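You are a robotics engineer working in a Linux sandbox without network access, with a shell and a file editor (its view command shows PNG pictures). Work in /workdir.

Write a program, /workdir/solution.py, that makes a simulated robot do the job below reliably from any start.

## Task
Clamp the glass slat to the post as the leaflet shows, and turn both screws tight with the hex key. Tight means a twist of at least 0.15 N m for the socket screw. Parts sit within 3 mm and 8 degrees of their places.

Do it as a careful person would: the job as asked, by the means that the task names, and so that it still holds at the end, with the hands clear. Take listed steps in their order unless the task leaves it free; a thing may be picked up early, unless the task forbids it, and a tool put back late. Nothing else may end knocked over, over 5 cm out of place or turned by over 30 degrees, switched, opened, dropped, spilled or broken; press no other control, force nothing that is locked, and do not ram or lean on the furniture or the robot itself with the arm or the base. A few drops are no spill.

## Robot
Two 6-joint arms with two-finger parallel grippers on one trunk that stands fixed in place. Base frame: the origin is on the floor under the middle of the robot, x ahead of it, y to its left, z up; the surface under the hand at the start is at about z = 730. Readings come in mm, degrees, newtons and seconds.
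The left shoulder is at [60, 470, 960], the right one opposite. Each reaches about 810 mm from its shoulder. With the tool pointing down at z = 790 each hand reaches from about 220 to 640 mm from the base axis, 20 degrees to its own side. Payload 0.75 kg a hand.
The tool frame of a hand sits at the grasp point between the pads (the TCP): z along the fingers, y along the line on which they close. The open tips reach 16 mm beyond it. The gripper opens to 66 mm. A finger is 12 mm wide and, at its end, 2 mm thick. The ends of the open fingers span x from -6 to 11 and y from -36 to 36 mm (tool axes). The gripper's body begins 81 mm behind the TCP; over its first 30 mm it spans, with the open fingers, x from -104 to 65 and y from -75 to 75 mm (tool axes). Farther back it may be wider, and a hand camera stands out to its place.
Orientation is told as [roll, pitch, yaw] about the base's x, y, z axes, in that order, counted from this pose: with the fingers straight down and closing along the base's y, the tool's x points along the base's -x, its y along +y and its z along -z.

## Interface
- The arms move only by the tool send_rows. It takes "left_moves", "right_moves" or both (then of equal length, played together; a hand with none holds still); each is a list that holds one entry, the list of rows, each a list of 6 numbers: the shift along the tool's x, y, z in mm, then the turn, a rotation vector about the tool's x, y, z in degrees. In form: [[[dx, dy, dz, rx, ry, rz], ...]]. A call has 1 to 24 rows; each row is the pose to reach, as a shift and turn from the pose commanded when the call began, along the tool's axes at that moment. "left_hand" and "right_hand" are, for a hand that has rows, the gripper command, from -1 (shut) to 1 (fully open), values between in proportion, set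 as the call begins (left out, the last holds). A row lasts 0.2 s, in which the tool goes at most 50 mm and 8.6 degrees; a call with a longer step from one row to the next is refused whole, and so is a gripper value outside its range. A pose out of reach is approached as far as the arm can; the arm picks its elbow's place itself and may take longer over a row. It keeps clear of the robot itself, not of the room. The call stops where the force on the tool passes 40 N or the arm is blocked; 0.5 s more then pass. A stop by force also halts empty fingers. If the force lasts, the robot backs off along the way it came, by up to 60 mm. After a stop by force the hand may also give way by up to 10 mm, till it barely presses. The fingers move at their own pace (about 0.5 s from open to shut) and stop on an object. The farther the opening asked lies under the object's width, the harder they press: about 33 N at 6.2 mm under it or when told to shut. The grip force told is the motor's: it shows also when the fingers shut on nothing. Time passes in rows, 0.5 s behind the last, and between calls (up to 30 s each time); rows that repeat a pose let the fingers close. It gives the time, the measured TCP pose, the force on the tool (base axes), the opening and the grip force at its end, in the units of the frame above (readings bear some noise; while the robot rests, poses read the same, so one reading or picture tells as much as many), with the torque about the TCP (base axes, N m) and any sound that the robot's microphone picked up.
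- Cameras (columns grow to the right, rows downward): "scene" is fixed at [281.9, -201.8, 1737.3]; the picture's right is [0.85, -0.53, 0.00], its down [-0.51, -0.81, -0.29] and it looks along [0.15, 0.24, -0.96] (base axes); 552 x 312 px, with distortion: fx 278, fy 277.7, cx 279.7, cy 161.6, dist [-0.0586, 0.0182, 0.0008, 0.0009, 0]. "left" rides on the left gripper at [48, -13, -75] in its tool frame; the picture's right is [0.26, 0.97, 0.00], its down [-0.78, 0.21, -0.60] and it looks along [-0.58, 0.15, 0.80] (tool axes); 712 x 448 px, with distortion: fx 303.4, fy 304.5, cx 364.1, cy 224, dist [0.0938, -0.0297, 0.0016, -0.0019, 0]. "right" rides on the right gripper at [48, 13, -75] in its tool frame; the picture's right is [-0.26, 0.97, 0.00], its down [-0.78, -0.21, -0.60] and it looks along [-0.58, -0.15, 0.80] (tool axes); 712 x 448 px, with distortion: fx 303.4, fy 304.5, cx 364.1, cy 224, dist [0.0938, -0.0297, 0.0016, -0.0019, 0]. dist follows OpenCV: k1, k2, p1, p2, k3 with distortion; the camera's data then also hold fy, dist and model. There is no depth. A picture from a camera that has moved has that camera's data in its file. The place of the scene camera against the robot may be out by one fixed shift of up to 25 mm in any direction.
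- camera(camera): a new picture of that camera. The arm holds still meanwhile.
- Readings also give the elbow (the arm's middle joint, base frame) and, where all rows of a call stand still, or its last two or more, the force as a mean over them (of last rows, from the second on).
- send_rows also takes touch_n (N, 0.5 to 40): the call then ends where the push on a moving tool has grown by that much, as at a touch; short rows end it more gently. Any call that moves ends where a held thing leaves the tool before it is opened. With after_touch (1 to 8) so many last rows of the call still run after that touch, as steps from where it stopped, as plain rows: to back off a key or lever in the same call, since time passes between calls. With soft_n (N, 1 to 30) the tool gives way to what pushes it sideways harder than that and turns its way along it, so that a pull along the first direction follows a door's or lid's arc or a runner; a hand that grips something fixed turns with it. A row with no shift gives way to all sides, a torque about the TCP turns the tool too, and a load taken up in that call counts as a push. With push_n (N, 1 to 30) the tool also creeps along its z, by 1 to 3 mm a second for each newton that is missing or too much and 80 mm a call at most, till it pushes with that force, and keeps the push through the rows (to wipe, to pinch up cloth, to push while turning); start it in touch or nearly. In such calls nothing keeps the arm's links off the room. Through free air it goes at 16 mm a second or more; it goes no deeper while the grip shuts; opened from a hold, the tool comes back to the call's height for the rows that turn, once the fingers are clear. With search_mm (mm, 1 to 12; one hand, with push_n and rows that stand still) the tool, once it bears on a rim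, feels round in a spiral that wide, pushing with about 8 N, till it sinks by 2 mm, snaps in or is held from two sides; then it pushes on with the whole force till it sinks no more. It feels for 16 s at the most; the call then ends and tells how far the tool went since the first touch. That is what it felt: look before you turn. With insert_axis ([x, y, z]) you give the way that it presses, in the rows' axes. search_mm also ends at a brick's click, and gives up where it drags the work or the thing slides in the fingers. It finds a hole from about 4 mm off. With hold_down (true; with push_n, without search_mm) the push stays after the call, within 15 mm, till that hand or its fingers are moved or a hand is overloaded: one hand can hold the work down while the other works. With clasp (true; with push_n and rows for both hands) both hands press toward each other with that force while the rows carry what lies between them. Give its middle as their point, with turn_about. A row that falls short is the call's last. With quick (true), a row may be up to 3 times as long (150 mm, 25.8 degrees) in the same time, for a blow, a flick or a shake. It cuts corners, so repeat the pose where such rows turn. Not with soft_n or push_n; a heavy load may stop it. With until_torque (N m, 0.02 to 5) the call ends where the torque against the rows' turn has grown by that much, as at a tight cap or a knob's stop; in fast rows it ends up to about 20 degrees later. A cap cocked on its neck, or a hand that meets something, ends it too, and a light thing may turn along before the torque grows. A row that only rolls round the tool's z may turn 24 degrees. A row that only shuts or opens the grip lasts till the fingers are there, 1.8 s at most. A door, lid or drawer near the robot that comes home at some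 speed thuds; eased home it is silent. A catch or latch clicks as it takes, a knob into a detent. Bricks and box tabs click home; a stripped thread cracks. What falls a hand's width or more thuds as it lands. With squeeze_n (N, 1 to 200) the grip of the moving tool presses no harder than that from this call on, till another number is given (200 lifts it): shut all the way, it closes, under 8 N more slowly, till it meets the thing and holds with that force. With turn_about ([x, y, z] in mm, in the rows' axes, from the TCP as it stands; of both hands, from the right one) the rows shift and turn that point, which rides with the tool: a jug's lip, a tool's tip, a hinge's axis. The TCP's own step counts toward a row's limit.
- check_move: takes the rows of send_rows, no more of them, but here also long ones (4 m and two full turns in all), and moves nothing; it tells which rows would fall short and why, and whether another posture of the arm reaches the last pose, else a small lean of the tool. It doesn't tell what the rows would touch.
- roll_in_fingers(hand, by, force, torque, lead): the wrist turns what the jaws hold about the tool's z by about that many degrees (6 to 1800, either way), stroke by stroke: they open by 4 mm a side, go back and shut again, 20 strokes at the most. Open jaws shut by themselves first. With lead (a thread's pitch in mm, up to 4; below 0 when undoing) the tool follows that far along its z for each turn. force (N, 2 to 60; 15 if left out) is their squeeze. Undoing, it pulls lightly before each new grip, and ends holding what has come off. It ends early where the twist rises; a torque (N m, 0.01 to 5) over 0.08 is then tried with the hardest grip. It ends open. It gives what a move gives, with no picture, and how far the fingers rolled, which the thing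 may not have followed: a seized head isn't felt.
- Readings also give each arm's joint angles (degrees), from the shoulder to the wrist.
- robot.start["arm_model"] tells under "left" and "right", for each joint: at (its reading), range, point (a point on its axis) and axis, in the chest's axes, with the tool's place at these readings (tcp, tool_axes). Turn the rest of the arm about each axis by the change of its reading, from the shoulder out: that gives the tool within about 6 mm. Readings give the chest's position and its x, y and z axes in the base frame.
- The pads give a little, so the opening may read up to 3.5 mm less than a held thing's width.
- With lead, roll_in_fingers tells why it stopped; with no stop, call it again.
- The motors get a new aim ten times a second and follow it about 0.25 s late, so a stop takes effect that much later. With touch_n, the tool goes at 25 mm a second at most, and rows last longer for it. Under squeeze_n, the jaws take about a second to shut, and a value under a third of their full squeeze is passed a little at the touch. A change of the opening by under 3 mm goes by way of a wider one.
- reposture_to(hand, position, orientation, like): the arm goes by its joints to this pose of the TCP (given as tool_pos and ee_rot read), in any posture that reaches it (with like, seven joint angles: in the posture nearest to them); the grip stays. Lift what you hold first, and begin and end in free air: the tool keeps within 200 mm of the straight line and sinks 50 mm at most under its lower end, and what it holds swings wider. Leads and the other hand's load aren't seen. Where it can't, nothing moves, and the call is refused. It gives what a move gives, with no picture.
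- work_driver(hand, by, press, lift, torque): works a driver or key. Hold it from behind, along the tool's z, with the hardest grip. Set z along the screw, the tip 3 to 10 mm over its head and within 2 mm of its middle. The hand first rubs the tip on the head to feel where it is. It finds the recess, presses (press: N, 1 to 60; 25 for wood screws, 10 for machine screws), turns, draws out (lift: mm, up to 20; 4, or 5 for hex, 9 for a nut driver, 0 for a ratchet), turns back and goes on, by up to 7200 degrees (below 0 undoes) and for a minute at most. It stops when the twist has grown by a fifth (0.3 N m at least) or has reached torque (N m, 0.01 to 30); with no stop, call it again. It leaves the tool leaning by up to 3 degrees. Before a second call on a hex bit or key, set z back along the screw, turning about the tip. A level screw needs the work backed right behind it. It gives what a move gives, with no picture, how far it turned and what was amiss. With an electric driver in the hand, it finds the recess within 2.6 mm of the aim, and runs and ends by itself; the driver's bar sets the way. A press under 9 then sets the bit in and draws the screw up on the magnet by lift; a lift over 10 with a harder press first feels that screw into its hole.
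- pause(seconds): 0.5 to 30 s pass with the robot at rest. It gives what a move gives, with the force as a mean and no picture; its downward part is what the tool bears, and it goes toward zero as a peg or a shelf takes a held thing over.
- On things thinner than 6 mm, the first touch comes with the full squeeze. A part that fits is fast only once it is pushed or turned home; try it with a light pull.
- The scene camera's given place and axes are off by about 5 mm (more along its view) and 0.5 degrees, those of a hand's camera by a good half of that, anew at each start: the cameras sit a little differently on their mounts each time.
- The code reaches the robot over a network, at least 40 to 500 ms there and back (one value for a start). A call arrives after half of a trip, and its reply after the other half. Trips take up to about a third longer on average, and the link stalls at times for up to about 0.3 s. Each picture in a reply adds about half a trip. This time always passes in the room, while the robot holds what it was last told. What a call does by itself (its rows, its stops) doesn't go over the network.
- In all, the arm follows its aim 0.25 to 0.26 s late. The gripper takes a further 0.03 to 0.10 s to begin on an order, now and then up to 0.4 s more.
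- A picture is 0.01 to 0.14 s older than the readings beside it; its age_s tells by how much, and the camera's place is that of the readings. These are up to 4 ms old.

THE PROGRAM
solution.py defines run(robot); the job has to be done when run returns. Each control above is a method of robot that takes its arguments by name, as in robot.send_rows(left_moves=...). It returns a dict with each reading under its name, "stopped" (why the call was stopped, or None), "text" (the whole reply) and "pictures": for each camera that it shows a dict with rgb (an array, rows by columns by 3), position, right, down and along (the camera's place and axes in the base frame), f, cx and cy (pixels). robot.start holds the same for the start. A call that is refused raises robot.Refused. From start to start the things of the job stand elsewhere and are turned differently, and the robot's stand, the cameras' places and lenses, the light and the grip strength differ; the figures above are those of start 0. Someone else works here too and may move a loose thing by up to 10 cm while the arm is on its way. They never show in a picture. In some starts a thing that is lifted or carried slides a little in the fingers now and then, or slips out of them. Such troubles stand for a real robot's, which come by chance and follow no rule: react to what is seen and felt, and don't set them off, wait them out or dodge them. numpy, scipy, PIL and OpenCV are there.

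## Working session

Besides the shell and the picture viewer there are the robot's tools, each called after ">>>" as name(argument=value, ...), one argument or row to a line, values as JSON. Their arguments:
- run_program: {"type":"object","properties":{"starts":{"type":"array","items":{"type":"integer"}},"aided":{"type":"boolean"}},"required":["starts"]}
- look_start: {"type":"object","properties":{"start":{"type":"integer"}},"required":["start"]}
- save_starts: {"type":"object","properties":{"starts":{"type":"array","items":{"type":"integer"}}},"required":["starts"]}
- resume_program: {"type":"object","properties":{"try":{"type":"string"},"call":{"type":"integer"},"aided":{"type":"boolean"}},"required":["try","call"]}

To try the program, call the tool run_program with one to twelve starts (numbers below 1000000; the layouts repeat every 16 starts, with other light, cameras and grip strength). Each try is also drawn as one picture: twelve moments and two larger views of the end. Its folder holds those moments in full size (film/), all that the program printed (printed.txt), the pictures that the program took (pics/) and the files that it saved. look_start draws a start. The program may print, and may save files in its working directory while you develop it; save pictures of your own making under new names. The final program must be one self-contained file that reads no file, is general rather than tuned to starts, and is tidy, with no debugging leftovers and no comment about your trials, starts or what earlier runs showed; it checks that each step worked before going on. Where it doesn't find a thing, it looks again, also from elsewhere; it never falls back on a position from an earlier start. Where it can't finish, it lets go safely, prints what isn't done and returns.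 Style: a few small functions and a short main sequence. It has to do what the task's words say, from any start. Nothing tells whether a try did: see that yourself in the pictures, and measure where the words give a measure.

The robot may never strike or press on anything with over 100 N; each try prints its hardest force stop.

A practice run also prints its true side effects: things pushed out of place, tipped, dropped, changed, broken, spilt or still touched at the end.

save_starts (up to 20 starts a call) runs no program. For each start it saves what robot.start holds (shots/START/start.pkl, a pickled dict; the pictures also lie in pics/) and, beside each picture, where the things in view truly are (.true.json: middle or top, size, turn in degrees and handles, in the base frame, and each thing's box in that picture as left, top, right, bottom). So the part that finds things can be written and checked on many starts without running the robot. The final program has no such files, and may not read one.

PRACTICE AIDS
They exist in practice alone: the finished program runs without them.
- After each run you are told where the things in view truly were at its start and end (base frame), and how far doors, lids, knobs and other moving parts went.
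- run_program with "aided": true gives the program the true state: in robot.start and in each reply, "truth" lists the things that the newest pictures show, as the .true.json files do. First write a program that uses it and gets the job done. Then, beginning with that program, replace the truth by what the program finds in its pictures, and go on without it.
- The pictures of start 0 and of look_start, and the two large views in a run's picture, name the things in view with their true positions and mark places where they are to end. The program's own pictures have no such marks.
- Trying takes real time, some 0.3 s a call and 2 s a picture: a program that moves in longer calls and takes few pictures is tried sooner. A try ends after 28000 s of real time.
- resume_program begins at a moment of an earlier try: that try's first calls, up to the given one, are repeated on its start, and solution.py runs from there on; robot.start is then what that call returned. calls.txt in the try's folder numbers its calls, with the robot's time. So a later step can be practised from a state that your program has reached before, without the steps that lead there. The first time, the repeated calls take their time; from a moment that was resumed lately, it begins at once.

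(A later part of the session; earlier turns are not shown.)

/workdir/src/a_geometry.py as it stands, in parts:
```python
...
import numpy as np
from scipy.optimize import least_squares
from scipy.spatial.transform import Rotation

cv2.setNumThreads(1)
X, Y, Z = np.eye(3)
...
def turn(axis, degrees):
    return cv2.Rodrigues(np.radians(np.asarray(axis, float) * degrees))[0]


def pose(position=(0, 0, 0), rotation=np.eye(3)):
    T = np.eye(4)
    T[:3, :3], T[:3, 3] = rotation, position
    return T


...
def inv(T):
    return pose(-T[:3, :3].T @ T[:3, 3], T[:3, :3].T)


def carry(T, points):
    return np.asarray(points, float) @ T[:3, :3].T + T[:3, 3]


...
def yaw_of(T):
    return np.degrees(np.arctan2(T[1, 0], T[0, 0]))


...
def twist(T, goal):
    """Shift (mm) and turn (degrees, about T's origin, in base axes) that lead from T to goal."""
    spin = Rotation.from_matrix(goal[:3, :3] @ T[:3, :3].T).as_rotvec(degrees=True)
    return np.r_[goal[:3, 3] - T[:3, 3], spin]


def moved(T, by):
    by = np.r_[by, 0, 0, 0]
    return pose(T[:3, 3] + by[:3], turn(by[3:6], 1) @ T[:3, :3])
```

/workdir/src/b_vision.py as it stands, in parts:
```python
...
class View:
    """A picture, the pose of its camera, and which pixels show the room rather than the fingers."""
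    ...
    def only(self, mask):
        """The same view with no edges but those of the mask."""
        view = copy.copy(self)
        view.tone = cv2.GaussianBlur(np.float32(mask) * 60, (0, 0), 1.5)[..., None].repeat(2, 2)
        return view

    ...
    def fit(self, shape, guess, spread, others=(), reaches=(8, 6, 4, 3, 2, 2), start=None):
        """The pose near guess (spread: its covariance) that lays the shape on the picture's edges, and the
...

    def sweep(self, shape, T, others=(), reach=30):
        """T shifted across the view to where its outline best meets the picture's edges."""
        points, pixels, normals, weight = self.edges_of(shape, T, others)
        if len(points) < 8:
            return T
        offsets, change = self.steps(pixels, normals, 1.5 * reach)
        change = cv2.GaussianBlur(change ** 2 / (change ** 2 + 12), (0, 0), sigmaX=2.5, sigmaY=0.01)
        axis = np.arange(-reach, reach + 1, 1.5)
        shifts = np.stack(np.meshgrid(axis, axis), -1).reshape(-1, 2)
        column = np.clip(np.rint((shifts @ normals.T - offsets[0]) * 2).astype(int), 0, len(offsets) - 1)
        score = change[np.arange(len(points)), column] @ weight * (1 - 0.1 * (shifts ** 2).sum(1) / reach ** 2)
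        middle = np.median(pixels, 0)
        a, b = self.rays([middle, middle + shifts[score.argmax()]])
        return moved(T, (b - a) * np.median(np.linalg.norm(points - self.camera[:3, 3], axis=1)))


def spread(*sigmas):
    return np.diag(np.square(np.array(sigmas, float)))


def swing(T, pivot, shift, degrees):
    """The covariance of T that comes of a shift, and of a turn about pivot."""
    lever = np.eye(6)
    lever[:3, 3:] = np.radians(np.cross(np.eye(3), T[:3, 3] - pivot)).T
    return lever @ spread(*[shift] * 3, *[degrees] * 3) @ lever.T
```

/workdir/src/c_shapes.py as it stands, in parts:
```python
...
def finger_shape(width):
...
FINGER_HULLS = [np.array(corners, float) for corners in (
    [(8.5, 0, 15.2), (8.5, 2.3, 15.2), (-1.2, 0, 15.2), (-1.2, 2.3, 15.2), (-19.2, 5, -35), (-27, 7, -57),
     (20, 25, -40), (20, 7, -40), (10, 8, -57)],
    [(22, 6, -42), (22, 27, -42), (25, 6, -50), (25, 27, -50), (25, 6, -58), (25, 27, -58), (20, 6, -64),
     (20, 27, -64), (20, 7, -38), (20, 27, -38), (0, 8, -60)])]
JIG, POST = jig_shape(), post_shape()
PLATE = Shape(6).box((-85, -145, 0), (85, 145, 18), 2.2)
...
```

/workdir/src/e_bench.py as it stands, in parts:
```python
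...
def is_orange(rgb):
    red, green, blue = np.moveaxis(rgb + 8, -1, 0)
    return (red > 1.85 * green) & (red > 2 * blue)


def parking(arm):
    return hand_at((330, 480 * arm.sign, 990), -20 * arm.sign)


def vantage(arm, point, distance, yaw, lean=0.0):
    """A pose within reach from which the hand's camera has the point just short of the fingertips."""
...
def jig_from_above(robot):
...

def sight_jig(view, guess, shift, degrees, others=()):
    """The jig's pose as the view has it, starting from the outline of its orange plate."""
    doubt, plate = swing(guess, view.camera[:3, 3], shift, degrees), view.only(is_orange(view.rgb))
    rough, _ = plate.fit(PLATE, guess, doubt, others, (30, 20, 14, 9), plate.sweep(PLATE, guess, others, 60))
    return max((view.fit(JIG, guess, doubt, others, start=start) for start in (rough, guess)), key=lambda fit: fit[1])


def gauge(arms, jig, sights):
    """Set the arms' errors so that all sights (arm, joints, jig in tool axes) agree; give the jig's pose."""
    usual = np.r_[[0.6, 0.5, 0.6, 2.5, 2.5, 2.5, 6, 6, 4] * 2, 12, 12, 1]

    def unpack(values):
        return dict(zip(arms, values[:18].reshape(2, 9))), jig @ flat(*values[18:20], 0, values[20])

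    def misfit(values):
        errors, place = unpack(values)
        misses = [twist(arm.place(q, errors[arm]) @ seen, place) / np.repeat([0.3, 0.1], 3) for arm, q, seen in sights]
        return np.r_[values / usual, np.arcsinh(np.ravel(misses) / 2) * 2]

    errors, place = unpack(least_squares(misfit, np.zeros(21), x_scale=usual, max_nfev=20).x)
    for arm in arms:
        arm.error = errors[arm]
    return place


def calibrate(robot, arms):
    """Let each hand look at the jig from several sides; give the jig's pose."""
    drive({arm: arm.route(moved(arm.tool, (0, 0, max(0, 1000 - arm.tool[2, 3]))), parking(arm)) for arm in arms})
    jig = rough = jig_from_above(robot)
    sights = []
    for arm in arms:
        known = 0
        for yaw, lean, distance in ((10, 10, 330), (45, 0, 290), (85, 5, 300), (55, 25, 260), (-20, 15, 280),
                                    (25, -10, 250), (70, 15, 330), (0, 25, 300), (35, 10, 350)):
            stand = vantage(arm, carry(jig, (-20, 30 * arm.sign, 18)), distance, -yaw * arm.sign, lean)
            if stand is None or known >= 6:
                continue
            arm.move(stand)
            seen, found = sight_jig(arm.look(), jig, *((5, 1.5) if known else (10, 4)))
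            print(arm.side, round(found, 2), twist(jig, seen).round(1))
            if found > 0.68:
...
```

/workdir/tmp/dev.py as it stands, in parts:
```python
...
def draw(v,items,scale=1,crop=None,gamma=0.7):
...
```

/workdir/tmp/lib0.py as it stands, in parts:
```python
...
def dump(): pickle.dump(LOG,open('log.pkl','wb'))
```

View /workdir/tmp/a.png

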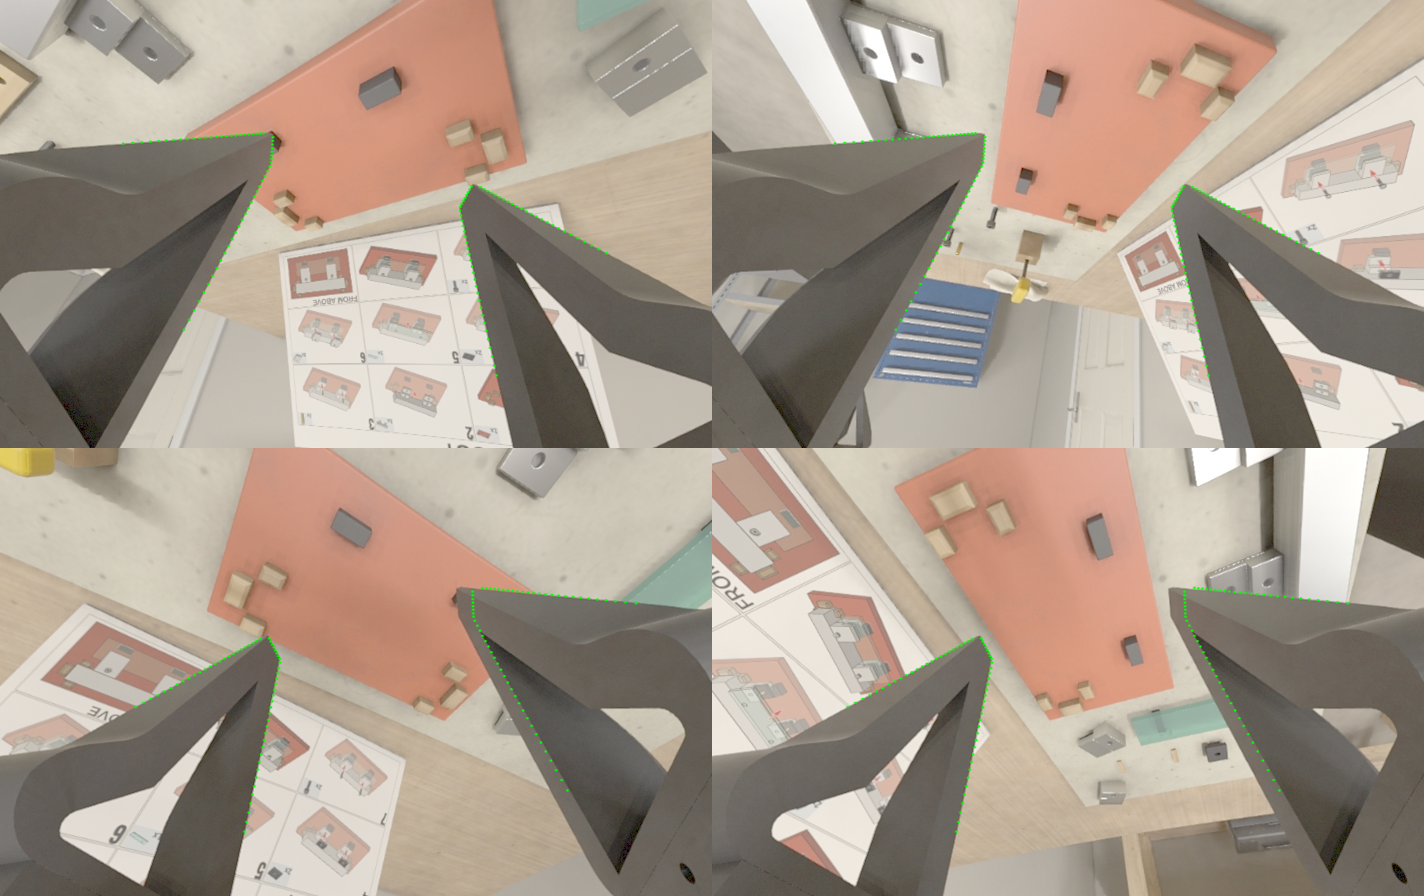

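```bash
cd /workdir; cat > tmp/t_mount.py <<'E'
import sys,time; sys.path[:0]=['/workdir/tmp','/workdir/src']
from e_bench import *
import pickle
np.set_printoptions(suppress=True,precision=2,linewidth=200)
def fitm(pic,sign,w):
    mount = pose((48, -13 * sign, -75), turn(Z, -90 - 14.84 * sign) @ turn(X, 36.62) @ turn(Z, 180))
    view,f=View(pic,mount),finger_shape(w)
    r=[view.fit(f,pose(),spread(3,3,3,.3,.3,.3),start=view.sweep(f,pose(d*mount[:3,2]),reach=30)) for d in (-6,-3,0,3,6)]
    return max(r,key=lambda x:x[1]),[round(x[1],2) for x in r]
for s in range(16):
    st=pickle.load(open(f'shots/{s}/start.pkl','rb'))
    for side,sg in(('left',1),('right',-1)):
        (T,q),a=fitm(st['pictures'][side],sg,st[side+'_width']); print(s,side,twist(pose(),T),np.array(a),st[side+'_width'])
log=pickle.load(open(f'runs/012_start15/log.pkl','rb'))
for n,k,o,_ in log[1:]:
    if n=='camera' and k['camera']!='scene':
        side=k['camera']; (T,q),a=fitm(o['pictures'][side],1 if side=='left' else -1,66); print(side,twist(pose(),T),np.array(a))
E
python3 tmp/t_mount.py
```

```text
0 left [-4.13 -0.9   0.96  0.01 -0.09  0.12] [0.95 0.95 0.95 0.95 0.95] 66.0
0 right [-3.52 -1.03  2.76  0.1  -0.   -0.08] [0.41 0.71 0.95 0.95 0.95] 66.1
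1 left [-0.82 -3.11 -1.09  0.11  0.16 -0.08] [0.97 0.97 0.97 0.97 0.72] 66.2
1 right [-0.14  2.14 -0.13  0.05 -0.01 -0.27] [0.77 0.96 0.96 0.96 0.96] 66.0
2 left [-3.67 -0.6  -4.85  0.12 -0.16 -0.03] [0.95 0.95 0.95 0.95 0.68] 66.0
2 right [ 1.34  1.01  0.36 -0.13  0.15 -0.14] [0.74 0.93 0.93 0.93 0.93] 66.1
3 left [ 1.76  0.46 -4.01 -0.1  -0.21  0.15] [0.96 0.96 0.96 0.64 0.64] 65.7
3 right [-0.19  0.44 -1.27 -0.12  0.04 -0.12] [0.75 0.95 0.96 0.96 0.96] 66.0
4 left [ 0.1   2.85 -1.6   0.13  0.17  0.14] [0.71 0.96 0.96 0.96 0.96] 65.9
4 right [ 4.15 -1.19 -0.95  0.06  0.16  0.04] [0.96 0.96 0.96 0.96 0.68] 66.3
5 left [-1.56 -2.57 -1.01  0.28 -0.16  0.01] [0.94 0.94 0.94 0.94 0.67] 66.0
5 right [ 0.17 -1.7   0.57  0.09  0.18 -0.2 ] [0.74 0.94 0.94 0.94 0.94] 65.9
6 left [-0.95 -0.28  2.4  -0.04 -0.05 -0.01] [0.68 0.94 0.94 0.94 0.94] 66.3
6 right [ 4.72  0.39 -0.71 -0.09  0.19  0.11] [0.9  0.9  0.9  0.9  0.52] 65.9
7 left [ 0.2   0.75 -1.07 -0.01  0.05  0.21] [0.96 0.96 0.96 0.96 0.79] 65.9
7 right [ 4.71  0.43 -2.16 -0.03  0.2   0.08] [0.96 0.96 0.96 0.65 0.65] 66.1
8 left [-0.17 -2.51  0.01  0.02 -0.13  0.43] [0.77 0.97 0.97 0.97 0.73] 66.2
8 right [-3.02 -1.24  0.07  0.01  0.24 -0.02] [0.71 0.61 0.95 0.95 0.95] 65.8
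9 left [-0.13 -1.49 -1.42 -0.   -0.06  0.57] [0.65 0.95 0.95 0.95 0.66] 65.7
9 right [ 0.    1.    2.16  0.07  0.13 -0.21] [0.77 0.76 0.87 0.87 0.64] 66.2
10 left [-0.35 -2.18  1.4   0.14  0.06  0.16] [0.96 0.96 0.96 0.96 0.96] 66.0
10 right [ 2.26  2.38 -1.71  0.08  0.28 -0.27] [0.96 0.96 0.96 0.68 0.69] 66.0
11 left [ 0.63 -3.32 -0.42  0.05  0.01  0.24] [0.96 0.96 0.96 0.96 0.7 ] 66.2
11 right [ 4.66 -1.6  -3.83  0.13  0.23 -0.07] [0.95 0.95 0.95 0.66 0.66] 66.2
12 left [ 0.87 -0.19 -0.44  0.12 -0.2  -0.17] [0.9  0.9  0.9  0.71 0.9 ] 65.9
12 right [-0.05  1.24 -0.79  0.18  0.14 -0.41] [0.61 0.94 0.94 0.94 0.65] 65.9
13 left [ 3.56 -1.54 -5.55  0.29 -0.17 -0.  ] [0.95 0.75 0.75 0.35 0.56] 65.9
13 right [ 4.8  -1.7  -0.79 -0.11  0.16  0.06] [0.96 0.96 0.96 0.96 0.67] 66.0
14 left [-1.74 -1.09  2.68  0.27  0.08  0.22] [0.49 0.96 0.96 0.96 0.96] 66.0
14 right [-5.98 -0.05  0.19 -0.13  0.09 -0.04] [0.7  0.53 0.94 0.94 0.94] 66.3
15 left [-0.33  1.99  0.38 -0.07  0.25 -0.05] [0.67 0.96 0.96 0.96 0.96] 65.9
15 right [-4.55 -1.09  5.25  0.1  -0.17 -0.24] [0.42 0.75 0.75 0.96 0.96] 66.2
left [-0.39  2.    0.51 -0.09  0.26 -0.08] [0.69 0.76 0.96 0.96 0.96]
left [-0.38  2.05  0.51 -0.07  0.25 -0.03] [0.77 0.96 0.96 0.96 0.96]
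left [-0.37  2.02  0.46 -0.    0.25 -0.02] [0.72 0.72 0.95 0.95 0.95]
left [-0.39  2.07  0.53 -0.04  0.25 -0.02] [0.77 0.95 0.95 0.95 0.71]
left [-0.37  2.04  0.48 -0.02  0.24 -0.03] [0.6  0.96 0.96 0.96 0.96]
left [-0.39  2.03  0.49 -0.03  0.23 -0.01] [0.73 0.93 0.93 0.93 0.93]
right [-4.4  -1.05  4.91  0.07 -0.2  -0.25] [0.47 0.77 0.77 0.96 0.96]
right [-4.42 -1.04  5.02  0.07 -0.19 -0.21] [0.4  0.77 0.77 0.94 0.94]
right [-4.4  -1.02  4.95  0.05 -0.19 -0.23] [0.4  0.74 0.74 0.95 0.95]
right [-4.41 -1.08  4.97  0.04 -0.18 -0.27] [0.42 0.79 0.8  0.92 0.92]
right [-4.39 -1.02  4.91  0.13 -0.16 -0.2 ] [0.47 0.77 0.78 0.96 0.96]
right [-4.41 -1.04  4.99  0.05 -0.19 -0.23] [0.44 0.74 0.95 0.95 0.95]
```

```bash
cd /workdir; cat > src/d_arm.py <<'E'
from c_shapes import *

# ---------------------------------------------------------------- an arm (joint angles in degrees)

UPPER, FORE, HAND, BEND = 305.85, 300.0, 199.7, 11.227
DOWN = np.diag([-1.0, 1, -1])
TIP = np.array([2.0, 0, 15.2])                              # between the ends of the fingers, in tool axes
SAG = np.array([0, 0.3, 0.13, 0.68, 0.27, 0]) / 100         # per mm that the hand's weight acts beside a joint
PLAY = np.array([0.18, 0.11, 0.53, 0.16, 0.3, 0.24])        # by which a joint trails its aim
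SHOULDER = np.eye(6)[1]


class Trouble(Exception):
    pass


def chain(q):
    """The tool's pose from the shoulder, the joints' axes, and a point on each."""
    base = turn(Z, q[0])
    elbow = base @ turn(Y, q[1] + BEND) @ (0, 0, UPPER)
    fore = base @ turn(Y, q[1] + q[2] - 90)
    wrist = elbow + FORE * fore[:, 0]
    hand = fore @ turn(X, q[3]) @ turn(Y, q[4])
    tool = pose(wrist + HAND * hand[:, 0], hand @ turn(X, q[5]) @ turn(Y, 90))
    axes = np.array([Z, base[:, 1], base[:, 1], fore[:, 0], hand[:, 1], hand[:, 0]])
    return tool, axes, np.array([0 * Z, 0 * Z, elbow, wrist, wrist, wrist])


def joints(T, reach=604.0):
    x, y, z = wrist = T[:3, 3] - HAND * T[:3, 2]
    span = min(np.linalg.norm(wrist), reach)
    base = np.degrees(np.arctan2(y, x))
    rise = np.arctan2(np.hypot(x, y), z) - np.arccos((UPPER ** 2 + span ** 2 - FORE ** 2) / (2 * UPPER * span))
    fold = np.arccos((span ** 2 - UPPER ** 2 - FORE ** 2) / (2 * UPPER * FORE))
    hand = (turn(Z, base) @ turn(Y, np.degrees(rise + fold) - 90)).T @ T[:3, :3] @ turn(Y, -90)
    wrist_angles = (np.arctan2(hand[1, 0], -hand[2, 0]), np.arccos(np.clip(hand[0, 0], -1, 1)),
                    np.arctan2(hand[0, 1], hand[0, 2]))
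    return np.r_[base, np.degrees(rise) - BEND, np.degrees(fold) + BEND, np.degrees(wrist_angles)]


def sag_and_play(q):
    tool, axes, points = chain(q)
    lever = (axes * np.cross(carry(tool, (0, 0, -90)) - points, -Z)).sum(1)
    return SAG * lever, PLAY + SHOULDER * 0.0022 * abs(lever)


def hand_at(point, yaw, lean=0.0, spot=TIP):
    """The tool pose with its spot at point; at yaw 0 it closes along y and leans its fingers toward +x."""
    rotation = turn(Z, yaw) @ turn(Y, -lean) @ DOWN
    return pose(np.asarray(point) - rotation @ spot, rotation)


class Arm:
    def __init__(self, robot, side):
        self.robot, self.side, self.sign = robot, side, 1 if side == "left" else -1
        self.shoulder = np.array([60.0, 470 * self.sign, 960])
        self.error = np.zeros(9)                            # joint offsets and a shift: from readings to the room
        self.heading = np.zeros(6)                          # the way each joint last went, -1 to 1
        self.read(robot.start)
        self.anchor()
        mount = pose((48, -13 * self.sign, -75), turn(Z, -90 - 14.84 * self.sign) @ turn(X, 36.62) @ turn(Z, 180))
        view, fingers = View(robot.start["pictures"][side], mount), finger_shape(self.width)
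        starts = [view.sweep(fingers, pose(depth * mount[:3, 2])) for depth in range(-9, 10, 3)]
        self.mount = inv(view.best_fit(fingers, pose(), spread(3, 3, 3, 0.3, 0.3, 0.3), starts)[0]) @ mount

    def read(self, reply):
        rotation = Rotation.from_euler("xyz", reply[self.side + "_ee_rot"], degrees=True).as_matrix() @ DOWN
        self.q = joints(pose(reply[self.side + "_tool_pos"] - self.shoulder, rotation))
        self.width, self.reply = reply[self.side + "_width"], reply

    def anchor(self):
        """Reckon the motors' aim anew from where the arm stands."""
        sag, play = sag_and_play(self.q)
        self.aim = self.q - sag + play * self.heading

    def place(self, q):
        return moved(chain(q + self.error[:6])[0], self.shoulder + self.error[6:])

    def solve(self, T):
        return joints(moved(T, -self.shoulder - self.error[6:]), 597) - self.error[:6]

    @property
    def tool(self):
        return self.place(self.q)

    def strain(self, T):
        """Above 0 where the pose is out of reach, and the lower the more at ease the arm is there."""
        q = self.solve(T)
        span = np.linalg.norm(T[:3, 3] - HAND * T[:3, 2] - self.shoulder - self.error[6:])
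        return max(span - 592, 230 - span, 2 * (abs(q[5]) - 165), 2 * (18 - q[4]), 2 * (q[4] - 118), abs(q[3]) - 85)

    def route(self, *goals, pace=45.0):
        """The motors' aims that take the tool through the goals on straight lines."""
        q, aims = self.q, []
        for goal in goals:
            first, last, start = q, self.solve(goal), self.place(q)
            way = twist(start, goal)[:3]
            count = int(max(np.linalg.norm(way) / pace, np.linalg.norm(last - first) / 9)) + 1
            for share in np.arange(1, count + 1) / count:
                before = q
                q = self.solve(pose(start[:3, 3] + share * way, self.place(first + share * (last - first))[:3, :3]))
                self.heading = np.clip(self.heading + (q - before) / 0.2, -1, 1)
                sag, play = sag_and_play(q)
                aims.append(q - sag + play * self.heading)
        return aims

    def send(self, aims=(), opening=None, **options):
        drive({self: list(aims) or [self.aim]}, {self: opening}, **options)

    def move(self, *goals, pace=45.0, opening=None):
        self.send(self.route(*goals, pace=pace), opening)
        self.anchor()

    def shift(self, change, rows=4):
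        """Turn the joints evenly by a small change, their play taken up on the way."""
        heading = np.clip(self.heading + change / 0.12, -1, 1)
        change = change + 0.8 * sag_and_play(self.q)[1] * (heading - self.heading)
        self.heading = heading
        self.send([self.aim + change * (row + 1) / rows for row in range(rows)])

    def slopes(self, q, point):
        """The twist of the tool about a point in the room for a degree of each joint."""
        _, axes, points = chain(q + self.error[:6])
        return np.c_[np.radians(np.cross(axes, point - self.shoulder - self.error[6:] - points)), axes].T

    def miss(self, goal, spot=TIP):
        return twist(self.tool @ pose(spot), goal @ pose(spot))

    def correction(self, goal, spot, leeway):
        """The small joint change that best brings the tool to goal, reversing as few joints as it can."""
        slopes, miss = self.slopes(self.q, carry(self.tool, spot)) / leeway[:, None], self.miss(goal, spot) / leeway
        cost = np.full(6, 0.3)
        for _ in range(3):
            change = np.linalg.solve(slopes.T @ slopes + np.diag(cost), slopes.T @ miss)
            cost = 0.2 + sag_and_play(self.q)[1] * (1.3 - self.heading * np.sign(change)) / (abs(change) + 0.03)
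        return change

    def grip(self, opening, **options):
        self.send([self.aim] * 3, opening, **options)

    def look(self):
        """A view from the hand's camera, with the fingers marked as hiding the room."""
        view = View(self.robot.camera(camera=self.side)["pictures"][self.side], self.mount)
        for side in (-1, 1):
            for hull in FINGER_HULLS:
                corners = carry(inv(self.mount), (hull + (0, self.width / 2, 0)) * (1, side, 1))
                xy = corners[:, :2] / corners[:, 2:]
                pixels = xy * (1 + 0.07 * np.minimum((xy ** 2).sum(1, keepdims=True), 1)) * view.focal + view.centre
                cv2.fillConvexPoly(view.free, cv2.convexHull(np.int32(pixels.round())), 0)
        view.free = cv2.erode(view.free, np.ones((5, 5), np.uint8))
        view.camera = self.tool @ self.mount
        return view


def drive(routes, openings=None, **options):
    """Play the routes of one or both arms together, in rows as short as the robot asks for."""
    count = max(map(len, routes.values()))
    paths = {arm: [arm.aim, *aims, *[aims[-1]] * (count - len(aims))] for arm, aims in routes.items()}
    rows = []
    for i in range(count):
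        steps = [twist(chain(path[i])[0], chain(path[i + 1])[0]) for path in paths.values()]
        parts = int(max(max(np.linalg.norm(step[:3]) / 48, np.linalg.norm(step[3:]) / 8.2) for step in steps)) + 1
        rows += [{arm: path[i] + (path[i + 1] - path[i]) * (k + 1) / parts for arm, path in paths.items()}
                 for k in range(parts)]
    for first in range(0, len(rows), 24):
        batch, call = rows[first:first + 24], dict(options)
        for arm in routes:
            start = inv(chain(arm.aim)[0])
            call[arm.side + "_moves"] = [[twist(pose(), start @ chain(row[arm])[0]).tolist() for row in batch]]
            if (openings or {}).get(arm) is not None:
                call[arm.side + "_hand"] = float(np.clip(openings[arm] / 33 - 1, -1, 1))
        reply = arm.robot.send_rows(**call)
        for arm in routes:
            arm.aim = batch[-1][arm]
            arm.read(reply)
            if reply["stopped"]:
                arm.anchor()
        if reply["stopped"]:
            return
E
python3 - <<'E'
import re
s=open('/workdir/src/b_vision.py').read()
s=s.replace('''    def sweep(self''','''    def best_fit(self, shape, guess, spread, starts, others=()):
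        return max((self.fit(shape, guess, spread, others, start=start) for start in starts), key=lambda fit: fit[1])

    def sweep(self''')
open('/workdir/src/b_vision.py','w').write(s)
s=open('/workdir/src/e_bench.py').read()
a=s.index('def sight_jig')
s=s[:a]+'''def sight_jig(view, guess, shift, degrees, others=()):
    """The jig's pose as the view has it, starting from the outline of its orange plate."""
    doubt, plate = swing(guess, view.camera[:3, 3], shift, degrees), view.only(is_orange(view.rgb))
    rough, _ = plate.fit(PLATE, guess, doubt, others, (30, 20, 14, 9), plate.sweep(PLATE, guess, others, 60))
    return view.best_fit(JIG, guess, doubt, (rough, guess), others)


def gauge(mounts, rough, sights):
    """Set the arms' errors and the cameras' tilts so that all sights (arm, joints, jig from the camera) agree."""
    usual = np.r_[[0.6, 0.4, 0.5, 2.5, 2.5, 2.5, 5, 5, 4, 0.25, 0.25, 0.15] * 2, 12, 12, 1]
    values, arms = np.zeros(27), list(mounts)
    for turn_number in range(8):
        for arm, own in zip(arms, values[:24].reshape(2, 12)):
            arm.error, arm.mount = own[:9], pose(TIP, turn(own[9:], 1)) @ pose(-TIP) @ mounts[arm]
        jig = moved(rough, (*values[24:26], 0, 0, 0, values[26]))
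        slopes, misses = [np.diag(1 / usual)], [-values / usual]
        for arm, q, seen in sights:
            tool, slope, first = arm.place(q), np.zeros((6, 27)), 12 * arms.index(arm)
            tilts = np.c_[np.radians(np.cross(tool[:3, :3].T, jig[:3, 3] - carry(tool, TIP))), tool[:3, :3].T].T
            slope[:, first:first + 12] = np.c_[arm.slopes(q, jig[:3, 3]), np.eye(6)[:, :3], tilts]
            slope[:, 24:] = -np.eye(6)[:, [0, 1, 5]]
            miss, noise = twist(tool @ arm.mount @ seen, jig), np.repeat([0.3, 0.1], 3)
            noise = noise * (1 + (turn_number > 2) * (miss / noise / 2) ** 2) ** 0.25
            slopes.append(slope / noise[:, None])
            misses.append(miss / noise)
        values = values + np.linalg.lstsq(np.vstack(slopes), np.concatenate(misses), rcond=None)[0]
    return jig


def calibrate(robot, arms):
    """Let each hand look at the jig from several sides; give the jig's pose."""
    drive({arm: arm.route(moved(arm.tool, (0, 0, max(0, 1000 - arm.tool[2, 3]))), parking(arm)) for arm in arms})
    jig = rough = jig_from_above(robot)
    mounts, sights = {arm: arm.mount for arm in arms}, []
    for arm in arms:
        known = 0
        for yaw, lean, distance in ((10, 10, 330), (45, 0, 290), (85, 5, 300), (55, 25, 260), (-20, 15, 280),
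                                    (25, -10, 250), (70, 15, 330), (0, 25, 300), (35, 10, 350)):
            stand = vantage(arm, carry(jig, (-20, 30 * arm.sign, 18)), distance, -yaw * arm.sign, lean)
            if stand is None or known >= 6:
                continue
            arm.move(stand)
            view = arm.look()
            seen, found = sight_jig(view, jig, *((5, 1.5) if known else (10, 4)))
            dbg(arm.side, found, twist(jig, seen))  #DBG
            if found > 0.62:
                sights.append((arm, arm.q, inv(view.camera) @ seen))
                jig, known = gauge(mounts, rough, sights), known + 1
        if known < 4:
            raise Trouble(f"the {arm.side} camera cannot make out the jig")
        arm.move(parking(arm))
    return jig
'''
open('/workdir/src/e_bench.py','w').write(s)
s=open('/workdir/src/a_geometry.py').read()
s=s.replace("from scipy.optimize import least_squares\n","").replace("cv2.setNumThreads(1)","from devtools import dbg, snap, mark  #DBG\ncv2.setNumThreads(1)")
open('/workdir/src/a_geometry.py','w').write(s)
E
cat > src/devtools.py <<'E'
import numpy as np,cv2,pickle,os
np.set_printoptions(suppress=True,precision=1,linewidth=220)
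ON=[False]; ROBOT=[None]; N=[0]
def dbg(*a):
    if not ON[0]: return
    r=ROBOT[0]
    with open('dbg.txt','a') as f: print(f'[{r.calls}]' if r else '',*[round(float(x),2) if isinstance(x,(float,np.floating)) else x for x in a],file=f)
def snap(v,items,name=''):
    if not ON[0]: return
    from dev import draw
    r=ROBOT[0]; n=r.calls if r else N[0]; N[0]+=1
    cv2.imwrite(f'v{n:04d}.jpg',draw(v,items,2,gamma=.6)[...,::-1],[1,80])
def mark(name,state):
    if not ON[0]: return
    r=ROBOT[0]; dbg('MARK',name); r.save(name,state)
E
cat > tmp/logrobot.py <<'E'
import pickle,cv2,numpy as np,io,os,devtools
class Log:
    """dev wrapper: counts calls, streams replies to log.pk (pictures as png)"""
    def __init__(s,robot,first=0):
        s._r=robot; s.start=robot.start; s.Refused=robot.Refused; s.calls=first; s.f=open('log.pk','wb'); s.truth={}; s.put('start',{},robot.start)
        devtools.ON[0]=True; devtools.ROBOT[0]=s
    def put(s,name,k,o):
        o=dict(o)
        if o.get('pictures'): o['pictures']={c:{**p,'rgb':cv2.imencode('.jpg',np.ascontiguousarray(p['rgb']),[1,97,cv2.IMWRITE_JPEG_SAMPLING_FACTOR,cv2.IMWRITE_JPEG_SAMPLING_FACTOR_444])[1]} for c,p in o['pictures'].items()}
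        pickle.dump((s.calls,name,k,o),s.f); s.f.flush()
    def __getattr__(s,name):
        if name.startswith('__'): raise AttributeError(name)
        f=getattr(s._r,name)
        def call(**k):
            o=f(**k); s.calls+=1; s.put(name,k,o); s.last=o
            if name=='send_rows' and o['stopped'] or name not in('send_rows','camera'): devtools.dbg('  !',name,o['stopped'],'|',' '.join(l for l in o['text'].split('\n') if not l.startswith(('left_','right_','chest','time','truth')))[:400])
            return o
        return call
    def save(s,name,state):
        class P(pickle.Pickler):
            def persistent_id(_,o): return 'robot' if o is s else None
        P(open(f'state_{s.calls:04d}_{name}.pkl','wb')).dump(state)
    def load(s,path):
        class U(pickle.Unpickler):
            def persistent_load(_,i): return s
        return U(open(path,'rb')).load()
def readlog(path):
    f=open(path,'rb')
    while True:
        try: n,name,k,o=pickle.load(f)
        except EOFError: return
        for p in (o.get('pictures') or {}).values(): p['rgb']=cv2.imdecode(p['rgb'],1)
        yield n,name,k,o
E
cat > solution.py <<'E'
import sys,time; sys.path[:0]=['/workdir/tmp','/workdir/src']
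from e_bench import *
from logrobot import Log
def run(robot):
    robot=Log(robot); t=time.process_time()
    arms=L,R=[Arm(robot,s) for s in ('left','right')]
    jig=calibrate(robot,arms); dbg(jig[:3,3],yaw_of(jig),[a.error for a in arms],time.process_time()-t); mark('cal',(arms,jig))
    for arm,spots in ((R,[(-170,-30),(-170,-190),(-170,-340),(-20,-250)]),(L,[(-130,240),(-100,380),(60,250),(70,380)])):
        for x,y in spots:
            p=carry(jig,(x,y,10)); d=p-arm.shoulder
            arm.move(vantage(arm,p,280,np.degrees(np.arctan2(d[1],d[0]))*0.5,10)); arm.look()
        arm.move(parking(arm))
    rng=np.random.default_rng(int(jig[0,3]*100)); A=R; spot=np.array([2,0,30.])
    for i in range(12):
        g=hand_at((rng.uniform(330,400),rng.uniform(-130,-10),840),0,spot=spot); out=[]; kind=i%3
        if kind==0:
            off=np.array([-8,0,12.]); A.move(moved(g,(-20,0,50)),moved(g,off*2)); A.move(moved(g,off),pace=4); out.append(A.miss(moved(g,off),spot))
            for s in (.55,.25,.08,0):
                A.shift(A.correction(moved(g,off*s),spot,np.array([.15,.15,.5,.4,.4,.4])),4); out.append(A.miss(moved(g,off*s),spot))
        if kind==1:
            D=np.array([-.6,2.0,-1.2,0,0,0]); q=A.solve(g); A.move(moved(g,(-20,0,50)),A.place(q-2*D)); A.move(A.place(q-D),pace=4); out.append(A.miss(A.place(q-D),spot))
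            for s in (.55,.25,.08,0):
                J=A.slopes(A.q,carry(A.tool,spot))[:3,:3]; d=np.linalg.solve(J,A.miss(g,spot)[:3])-s*D[:3]
                d=np.where((d*A.heading[:3]<0)&(abs(d)<(.04,.3,.08)),0,d); A.shift(np.r_[d,0,0,0],4); out.append(A.miss(A.place(q-s*D),spot))
        if kind==2:
            off=np.array([0,0,12.]); A.move(moved(g,(-20,0,50)),moved(g,off*2)); A.move(moved(g,off),pace=4); out.append(A.miss(moved(g,off),spot))
            for s in (.55,.25,.08,0):
                A.shift(A.correction(moved(g,off*s),spot,np.array([.15,.15,.5,.4,.4,.4])),4); out.append(A.miss(moved(g,off*s),spot))
        out=np.array(out); dbg('K',kind,'h',np.hypot(out[:,0],out[:,1]),'z',out[:,2],'r',np.linalg.norm(out[-1,3:]))
E
python3 - <<'E'
import sys; sys.path[:0]=['/workdir/tmp','/workdir/src']
from e_bench import *
import pickle,time
rng=np.random.default_rng(0)
q=np.array([30,40,50,10,70,-120.]); print(joints(chain(q)[0]))
log=pickle.load(open(f'/workdir/runs/012_start15/log.pkl','rb'))
class Fake:
    def __init__(s,log): s.start=log[0][2]
    def camera(s,camera): return s.o
R=Fake(log); arms={s:Arm(R,s) for s in('left','right')}; mounts={a:a.mount for a in arms.values()}; sights=[]
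for n,k,o,_ in log[1:]:
    R.o=o
    if n=='send_rows':
        for a in arms.values(): a.read(o)
    elif k['camera']=='scene': jig=rough=jig_from_above(R)
    else:
        a=arms[k['camera']]; v=a.look(); first=not any(s[0] is a for s in sights); T,f=sight_jig(v,jig,*((10,4) if first else (5,1.5))); print(a.side,round(f,2),twist(jig,T))
        sights.append((a,a.q,inv(v.camera)@T)); t=time.time(); jig=gauge(mounts,rough,sights); t=time.time()-t
print(t,jig[:3,3],[a.error for a in arms.values()])
E
```

```text
[  30.   40.   50.   10.   70. -120.]
left 0.87 [-15.6  -1.3  -9.5  -5.6   3.3   2.4]
left 0.86 [ 1.9  1.2  2.8 -0.4 -0.4  0.3]
left 0.87 [-0.7 -0.1  1.  -0.   0.1  0.1]
left 0.82 [-0.9 -0.1 -0.5 -0.   0.2 -0.1]
left 0.86 [-1.  -0.5 -0.9 -0.   0.2 -0.1]
left 0.85 [ 0.5  0.5  0.7 -0.  -0.2 -0. ]
right 0.89 [12.   4.6  7.5  0.1 -2.7  1.2]
right 0.84 [ 0.4 -0.8 -0.5 -0.3 -0.5 -0.2]
right 0.81 [-0.4  0.3  0.6 -0.2  0.2 -0.2]
right 0.83 [ 0.5  1.1 -0.5 -0.1  0.1  0.4]
right 0.87 [ 0.  -0.  -0.4 -0.1 -0.   0.1]
right 0.85 [ 0.8  0.6  0.2  0.2 -0.3 -0.1]
0.07495307922363281 [ 526.7 -135.8  742. ] [array([-0.6,  0.2, -0.1,  4. ,  2.9,  3.6, -1.9, -2.8, -1.8]), array([-0.4,  0.3, -0.1,  2. ,  2.2,  0.3,  2.8, -0.2,  1.8])]
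```

>>> run_program(
  starts=[2,3,6,9,11,12,14,15],
  aided=true,
)

```text
start 2: the program ran to its end; ended at 179 s after 118 calls; force stops 0; side effects: none; picture: runs/014_start2/film.png
truly, at the start (base frame, mm): clamp post middle [335.0, -53.0, 762.0], turned 103.0 degrees; glass slat middle [408.0, 175.0, 758.0], turned 0.0 degrees; safety pin middle [422.0, -233.0, 754.0], turned -80.0 degrees; rubber pad middle [338.0, 275.0, 753.0], turned -90.0 degrees; clamp cover middle [506.0, 292.0, 751.0], turned -131.0 degrees; safety pin middle [368.0, -375.0, 754.0], turned -53.0 degrees; rubber pad middle [408.0, 275.0, 753.0], turned -90.0 degrees; clamp cover middle [625.0, 215.0, 751.0], turned 171.0 degrees; socket screw middle [465.0, -270.0, 759.0], turned 153.0 degrees; socket screw middle [293.0, -419.0, 759.0], turned 77.0 degrees; cream job board middle [463.0, -40.0, 758.0], turned -90.0 degrees; hex key middle [523.0, -290.0, 796.0], turned -90.0 degrees; clamping jig middle [533.0, -40.0, 759.0], turned -90.0 degrees
truly, at the end (base frame, mm): clamp post middle [335.0, -53.0, 762.0], turned 103.0 degrees; glass slat middle [408.0, 175.0, 758.0], turned 0.0 degrees; safety pin middle [422.0, -233.0, 754.0], turned -80.0 degrees; rubber pad middle [338.0, 275.0, 753.0], turned -90.0 degrees; clamp cover middle [506.0, 292.0, 751.0], turned -131.0 degrees; rubber pad middle [408.0, 275.0, 753.0], turned -90.0 degrees; clamp cover middle [625.0, 215.0, 751.0], turned 171.0 degrees; cream job board middle [463.0, -40.0, 758.0], turned -90.0 degrees; clamping jig middle [533.0, -40.0, 759.0], turned -90.0 degrees; hex key middle [523.0, -290.0, 796.0], turned -90.0 degrees; leaflet middle [781.0, 14.0, 863.0], turned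 -89.0 degrees

start 3: the program crashed; ended at 31 s after 20 calls; force stops 0; side effects: none; picture: runs/014_start3/film.png
truly, at the start (base frame, mm): clamp post middle [402.0, 10.0, 762.0], turned -90.0 degrees; glass slat middle [458.0, 225.0, 758.0], turned 0.0 degrees; safety pin middle [393.0, -163.0, 754.0], turned 66.0 degrees; rubber pad middle [388.0, 325.0, 753.0], turned -90.0 degrees; clamp cover middle [724.0, 283.0, 746.0], turned -84.0 degrees; safety pin middle [322.0, -215.0, 754.0], turned 119.0 degrees; rubber pad middle [458.0, 325.0, 753.0], turned -90.0 degrees; clamp cover middle [566.0, 403.0, 751.0], turned 119.0 degrees; socket screw middle [455.0, -189.0, 759.0], turned -16.0 degrees; socket screw middle [328.0, -373.0, 759.0], turned -121.0 degrees; hex key middle [573.0, -240.0, 796.0], turned -90.0 degrees; cream job board middle [513.0, 10.0, 758.0], turned -90.0 degrees; clamping jig middle [583.0, 10.0, 759.0], turned -90.0 degrees
truly, at the end (base frame, mm): clamp post middle [402.0, 10.0, 762.0], turned -90.0 degrees; glass slat middle [458.0, 225.0, 758.0], turned 0.0 degrees; safety pin middle [393.0, -163.0, 754.0], turned 66.0 degrees; rubber pad middle [388.0, 325.0, 753.0], turned -90.0 degrees; clamp cover middle [724.0, 283.0, 746.0], turned -84.0 degrees; safety pin middle [322.0, -215.0, 754.0], turned 119.0 degrees; rubber pad middle [458.0, 325.0, 753.0], turned -90.0 degrees; clamp cover middle [566.0, 403.0, 751.0], turned 119.0 degrees; socket screw middle [455.0, -189.0, 759.0], turned -16.0 degrees; socket screw middle [328.0, -373.0, 759.0], turned -121.0 degrees; cream job board middle [513.0, 10.0, 758.0], turned -90.0 degrees; clamping jig middle [583.0, 10.0, 759.0], turned -90.0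 degrees; hex key middle [573.0, -240.0, 796.0], turned -90.0 degrees; cloth middle [602.0, -561.0, 741.0]; leaflet middle [842.0, -11.0, 863.0], turned -91.0 degrees
Traceback (most recent call last):
  File "solution.py", line 7, in run
    jig=calibrate(robot,arms); dbg(jig[:3,3],yaw_of(jig),[a.error for a in arms],time.process_time()-t); mark('cal',(arms,jig))
  File "/workdir/src/e_bench.py", line 83, in calibrate
    raise Trouble(f"the {arm.side} camera cannot make out the jig")
d_arm.Trouble: the left camera cannot make out the jig

start 6: the program ran to its end; ended at 187 s after 118 calls; force stops 0; side effects: none; picture: runs/014_start6/film.png
truly, at the start (base frame, mm): clamp post middle [398.0, -5.0, 762.0], turned 76.0 degrees; glass slat middle [458.0, 275.0, 758.0], turned 0.0 degrees; safety pin middle [422.0, -272.0, 754.0], turned 90.0 degrees; rubber pad middle [388.0, 375.0, 753.0], turned -90.0 degrees; clamp cover middle [392.0, 458.0, 751.0], turned 131.0 degrees; safety pin middle [428.0, -330.0, 754.0], turned 158.0 degrees; rubber pad middle [458.0, 375.0, 753.0], turned -90.0 degrees; clamp cover middle [678.0, 451.0, 751.0], turned -3.0 degrees; socket screw middle [494.0, -147.0, 759.0], turned -88.0 degrees; socket screw middle [336.0, -203.0, 759.0], turned -131.0 degrees; hex key middle [573.0, -190.0, 796.0], turned -90.0 degrees; cream job board middle [513.0, 60.0, 758.0], turned -90.0 degrees; clamping jig middle [583.0, 60.0, 759.0], turned -90.0 degrees
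truly, at the end (base frame, mm): clamp post middle [398.0, -5.0, 762.0], turned 76.0 degrees; glass slat middle [458.0, 275.0, 758.0], turned 0.0 degrees; rubber pad middle [388.0, 375.0, 753.0], turned -90.0 degrees; clamp cover middle [392.0, 458.0, 751.0], turned 131.0 degrees; rubber pad middle [458.0, 375.0, 753.0], turned -90.0 degrees; clamp cover middle [678.0, 451.0, 751.0], turned -3.0 degrees; socket screw middle [494.0, -147.0, 759.0], turned -88.0 degrees; socket screw middle [336.0, -203.0, 759.0], turned -131.0 degrees; hex key middle [573.0, -190.0, 796.0], turned -90.0 degrees; cream job board middle [513.0, 60.0, 758.0], turned -90.0 degrees; clamping jig middle [583.0, 60.0, 759.0], turned -90.0 degrees

start 9: the program ran to its end; ended at 170 s after 118 calls; force stops 0; side effects: none; picture: runs/014_start9/film.png
truly, at the start (base frame, mm): clamp post middle [417.0, -74.0, 762.0], turned 83.0 degrees; glass slat middle [458.0, 175.0, 758.0], turned 0.0 degrees; safety pin middle [478.0, -217.0, 754.0], turned -13.0 degrees; rubber pad middle [388.0, 275.0, 753.0], turned -90.0 degrees; clamp cover middle [600.0, 342.0, 751.0], turned -112.0 degrees; rubber pad middle [458.0, 275.0, 753.0], turned -90.0 degrees; clamp cover middle [730.0, 238.0, 746.0], turned 62.0 degrees; socket screw middle [426.0, -228.0, 759.0], turned 36.0 degrees; socket screw middle [451.0, -377.0, 759.0], turned 17.0 degrees; cream job board middle [513.0, -40.0, 758.0], turned -90.0 degrees; hex key middle [573.0, -290.0, 796.0], turned -90.0 degrees; clamping jig middle [583.0, -40.0, 759.0], turned -90.0 degrees
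truly, at the end (base frame, mm): clamp post middle [417.0, -74.0, 762.0], turned 83.0 degrees; glass slat middle [458.0, 175.0, 758.0], turned 0.0 degrees; rubber pad middle [388.0, 275.0, 753.0], turned -90.0 degrees; clamp cover middle [600.0, 342.0, 751.0], turned -112.0 degrees; rubber pad middle [458.0, 275.0, 753.0], turned -90.0 degrees; clamp cover middle [730.0, 238.0, 746.0], turned 62.0 degrees; socket screw middle [426.0, -228.0, 759.0], turned 36.0 degrees; socket screw middle [451.0, -377.0, 759.0], turned 17.0 degrees; cream job board middle [513.0, -40.0, 758.0], turned -90.0 degrees; clamping jig middle [583.0, -40.0, 759.0], turned -90.0 degrees; hex key middle [573.0, -290.0, 796.0], turned -90.0 degrees; leaflet middle [841.0, -38.0, 863.0], turned -87.0 degrees

start 11: the program ran to its end; ended at 167 s after 118 calls; force stops 0; side effects: none; picture: runs/014_start11/film.png
truly, at the start (base frame, mm): clamp post middle [402.0, -90.0, 762.0], turned -90.0 degrees; glass slat middle [458.0, 125.0, 758.0], turned 0.0 degrees; safety pin middle [477.0, -117.0, 754.0], turned 166.0 degrees; rubber pad middle [388.0, 225.0, 753.0], turned -90.0 degrees; clamp cover middle [700.0, 221.0, 751.0], turned 120.0 degrees; safety pin middle [470.0, -454.0, 754.0], turned 10.0 degrees; rubber pad middle [458.0, 225.0, 753.0], turned -90.0 degrees; clamp cover middle [660.0, 107.0, 751.0], turned -169.0 degrees; socket screw middle [348.0, -302.0, 759.0], turned 12.0 degrees; socket screw middle [490.0, -326.0, 759.0], turned 137.0 degrees; cream job board middle [513.0, -90.0, 758.0], turned -90.0 degrees; clamping jig middle [583.0, -90.0, 759.0], turned -90.0 degrees; hex key middle [573.0, -340.0, 796.0], turned -90.0 degrees
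truly, at the end (base frame, mm): clamp post middle [402.0, -90.0, 762.0], turned -90.0 degrees; glass slat middle [458.0, 125.0, 758.0], turned 0.0 degrees; safety pin middle [477.0, -117.0, 754.0], turned 166.0 degrees; rubber pad middle [388.0, 225.0, 753.0], turned -90.0 degrees; clamp cover middle [700.0, 221.0, 751.0], turned 120.0 degrees; rubber pad middle [458.0, 225.0, 753.0], turned -90.0 degrees; clamp cover middle [660.0, 107.0, 751.0], turned -169.0 degrees; cream job board middle [513.0, -90.0, 758.0], turned -90.0 degrees; clamping jig middle [583.0, -90.0, 759.0], turned -90.0 degrees; hex key middle [573.0, -340.0, 796.0], turned -90.0 degrees

start 12: the program ran to its end; ended at 177 s after 118 calls; force stops 0; side effects: none; picture: runs/014_start12/film.png
truly, at the start (base frame, mm): clamp post middle [413.0, -38.0, 762.0], turned 86.0 degrees; glass slat middle [458.0, 125.0, 758.0], turned 0.0 degrees; safety pin middle [333.0, -111.0, 754.0], turned -5.0 degrees; rubber pad middle [388.0, 225.0, 753.0], turned -90.0 degrees; clamp cover middle [716.0, 206.0, 749.0], turned 80.0 degrees; safety pin middle [397.0, -442.0, 754.0], turned 96.0 degrees; rubber pad middle [458.0, 225.0, 753.0], turned -90.0 degrees; clamp cover middle [685.0, 304.0, 751.0], turned 63.0 degrees; socket screw middle [467.0, -417.0, 759.0], turned 28.0 degrees; socket screw middle [364.0, -306.0, 759.0], turned -176.0 degrees; cream job board middle [513.0, -90.0, 758.0], turned -90.0 degrees; hex key middle [573.0, -340.0, 796.0], turned -90.0 degrees; clamping jig middle [583.0, -90.0, 759.0], turned -90.0 degrees
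truly, at the end (base frame, mm): clamp post middle [413.0, -38.0, 762.0], turned 86.0 degrees; glass slat middle [458.0, 125.0, 758.0], turned 0.0 degrees; safety pin middle [333.0, -111.0, 754.0], turned -5.0 degrees; rubber pad middle [388.0, 225.0, 753.0], turned -90.0 degrees; clamp cover middle [716.0, 206.0, 749.0], turned 80.0 degrees; rubber pad middle [458.0, 225.0, 753.0], turned -90.0 degrees; clamp cover middle [685.0, 304.0, 751.0], turned 63.0 degrees; socket screw middle [467.0, -417.0, 759.0], turned 28.0 degrees; socket screw middle [364.0, -306.0, 759.0], turned -176.0 degrees; cream job board middle [513.0, -90.0, 758.0], turned -90.0 degrees; clamping jig middle [583.0, -90.0, 759.0], turned -90.0 degrees; hex key middle [573.0, -340.0, 796.0], turned -90.0 degrees

start 14: the program ran to its end; ended at 192 s after 118 calls; force stops 0; side effects: none; picture: runs/014_start14/film.png
truly, at the start (base frame, mm): clamp post middle [402.0, 10.0, 762.0], turned -90.0 degrees; glass slat middle [458.0, 225.0, 758.0], turned 0.0 degrees; safety pin middle [323.0, -87.0, 754.0], turned 62.0 degrees; rubber pad middle [388.0, 325.0, 753.0], turned -90.0 degrees; clamp cover middle [655.0, 256.0, 751.0], turned 12.0 degrees; safety pin middle [459.0, -321.0, 754.0], turned 144.0 degrees; rubber pad middle [458.0, 325.0, 753.0], turned -90.0 degrees; clamp cover middle [647.0, 350.0, 751.0], turned 57.0 degrees; socket screw middle [409.0, -256.0, 759.0], turned -143.0 degrees; socket screw middle [331.0, -370.0, 759.0], turned -113.0 degrees; hex key middle [573.0, -240.0, 796.0], turned -90.0 degrees; cream job board middle [513.0, 10.0, 758.0], turned -90.0 degrees; clamping jig middle [583.0, 10.0, 759.0], turned -90.0 degrees
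truly, at the end (base frame, mm): clamp post middle [402.0, 10.0, 762.0], turned -90.0 degrees; glass slat middle [458.0, 225.0, 758.0], turned 0.0 degrees; safety pin middle [323.0, -87.0, 754.0], turned 62.0 degrees; rubber pad middle [388.0, 325.0, 753.0], turned -90.0 degrees; clamp cover middle [655.0, 256.0, 751.0], turned 12.0 degrees; safety pin middle [459.0, -321.0, 754.0], turned 144.0 degrees; rubber pad middle [458.0, 325.0, 753.0], turned -90.0 degrees; clamp cover middle [647.0, 350.0, 751.0], turned 57.0 degrees; socket screw middle [409.0, -256.0, 759.0], turned -143.0 degrees; cream job board middle [513.0, 10.0, 758.0], turned -90.0 degrees; hex key middle [573.0, -240.0, 796.0], turned -90.0 degrees; clamping jig middle [583.0, 10.0, 759.0], turned -90.0 degrees

start 15: the program ran to its end; ended at 195 s after 118 calls; force stops 0; side effects: none; picture: runs/014_start15/film.png
truly, at the start (base frame, mm): clamp post middle [349.0, -167.0, 762.0], turned 94.0 degrees; glass slat middle [408.0, 75.0, 758.0], turned 0.0 degrees; rubber pad middle [338.0, 175.0, 753.0], turned -90.0 degrees; clamp cover middle [567.0, 84.0, 751.0], turned 115.0 degrees; safety pin middle [405.0, -488.0, 754.0], turned 79.0 degrees; rubber pad middle [408.0, 175.0, 753.0], turned -90.0 degrees; clamp cover middle [595.0, 240.0, 751.0], turned 158.0 degrees; socket screw middle [455.0, -323.0, 759.0], turned -162.0 degrees; socket screw middle [391.0, -432.0, 759.0], turned 100.0 degrees; hex key middle [523.0, -390.0, 796.0], turned -90.0 degrees; cream job board middle [463.0, -140.0, 758.0], turned -90.0 degrees; clamping jig middle [533.0, -140.0, 759.0], turned -90.0 degrees
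truly, at the end (base frame, mm): clamp post middle [349.0, -167.0, 762.0], turned 94.0 degrees; glass slat middle [408.0, 75.0, 758.0], turned 0.0 degrees; rubber pad middle [338.0, 175.0, 753.0], turned -90.0 degrees; clamp cover middle [567.0, 84.0, 751.0], turned 115.0 degrees; rubber pad middle [408.0, 175.0, 753.0], turned -90.0 degrees; clamp cover middle [595.0, 240.0, 751.0], turned 158.0 degrees; socket screw middle [455.0, -323.0, 759.0], turned -162.0 degrees; cream job board middle [463.0, -140.0, 758.0], turned -90.0 degrees; clamping jig middle [533.0, -140.0, 759.0], turned -90.0 degrees; hex key middle [523.0, -390.0, 796.0], turned -90.0 degrees; leaflet middle [802.0, -192.0, 863.0], turned -96.0 degrees
```

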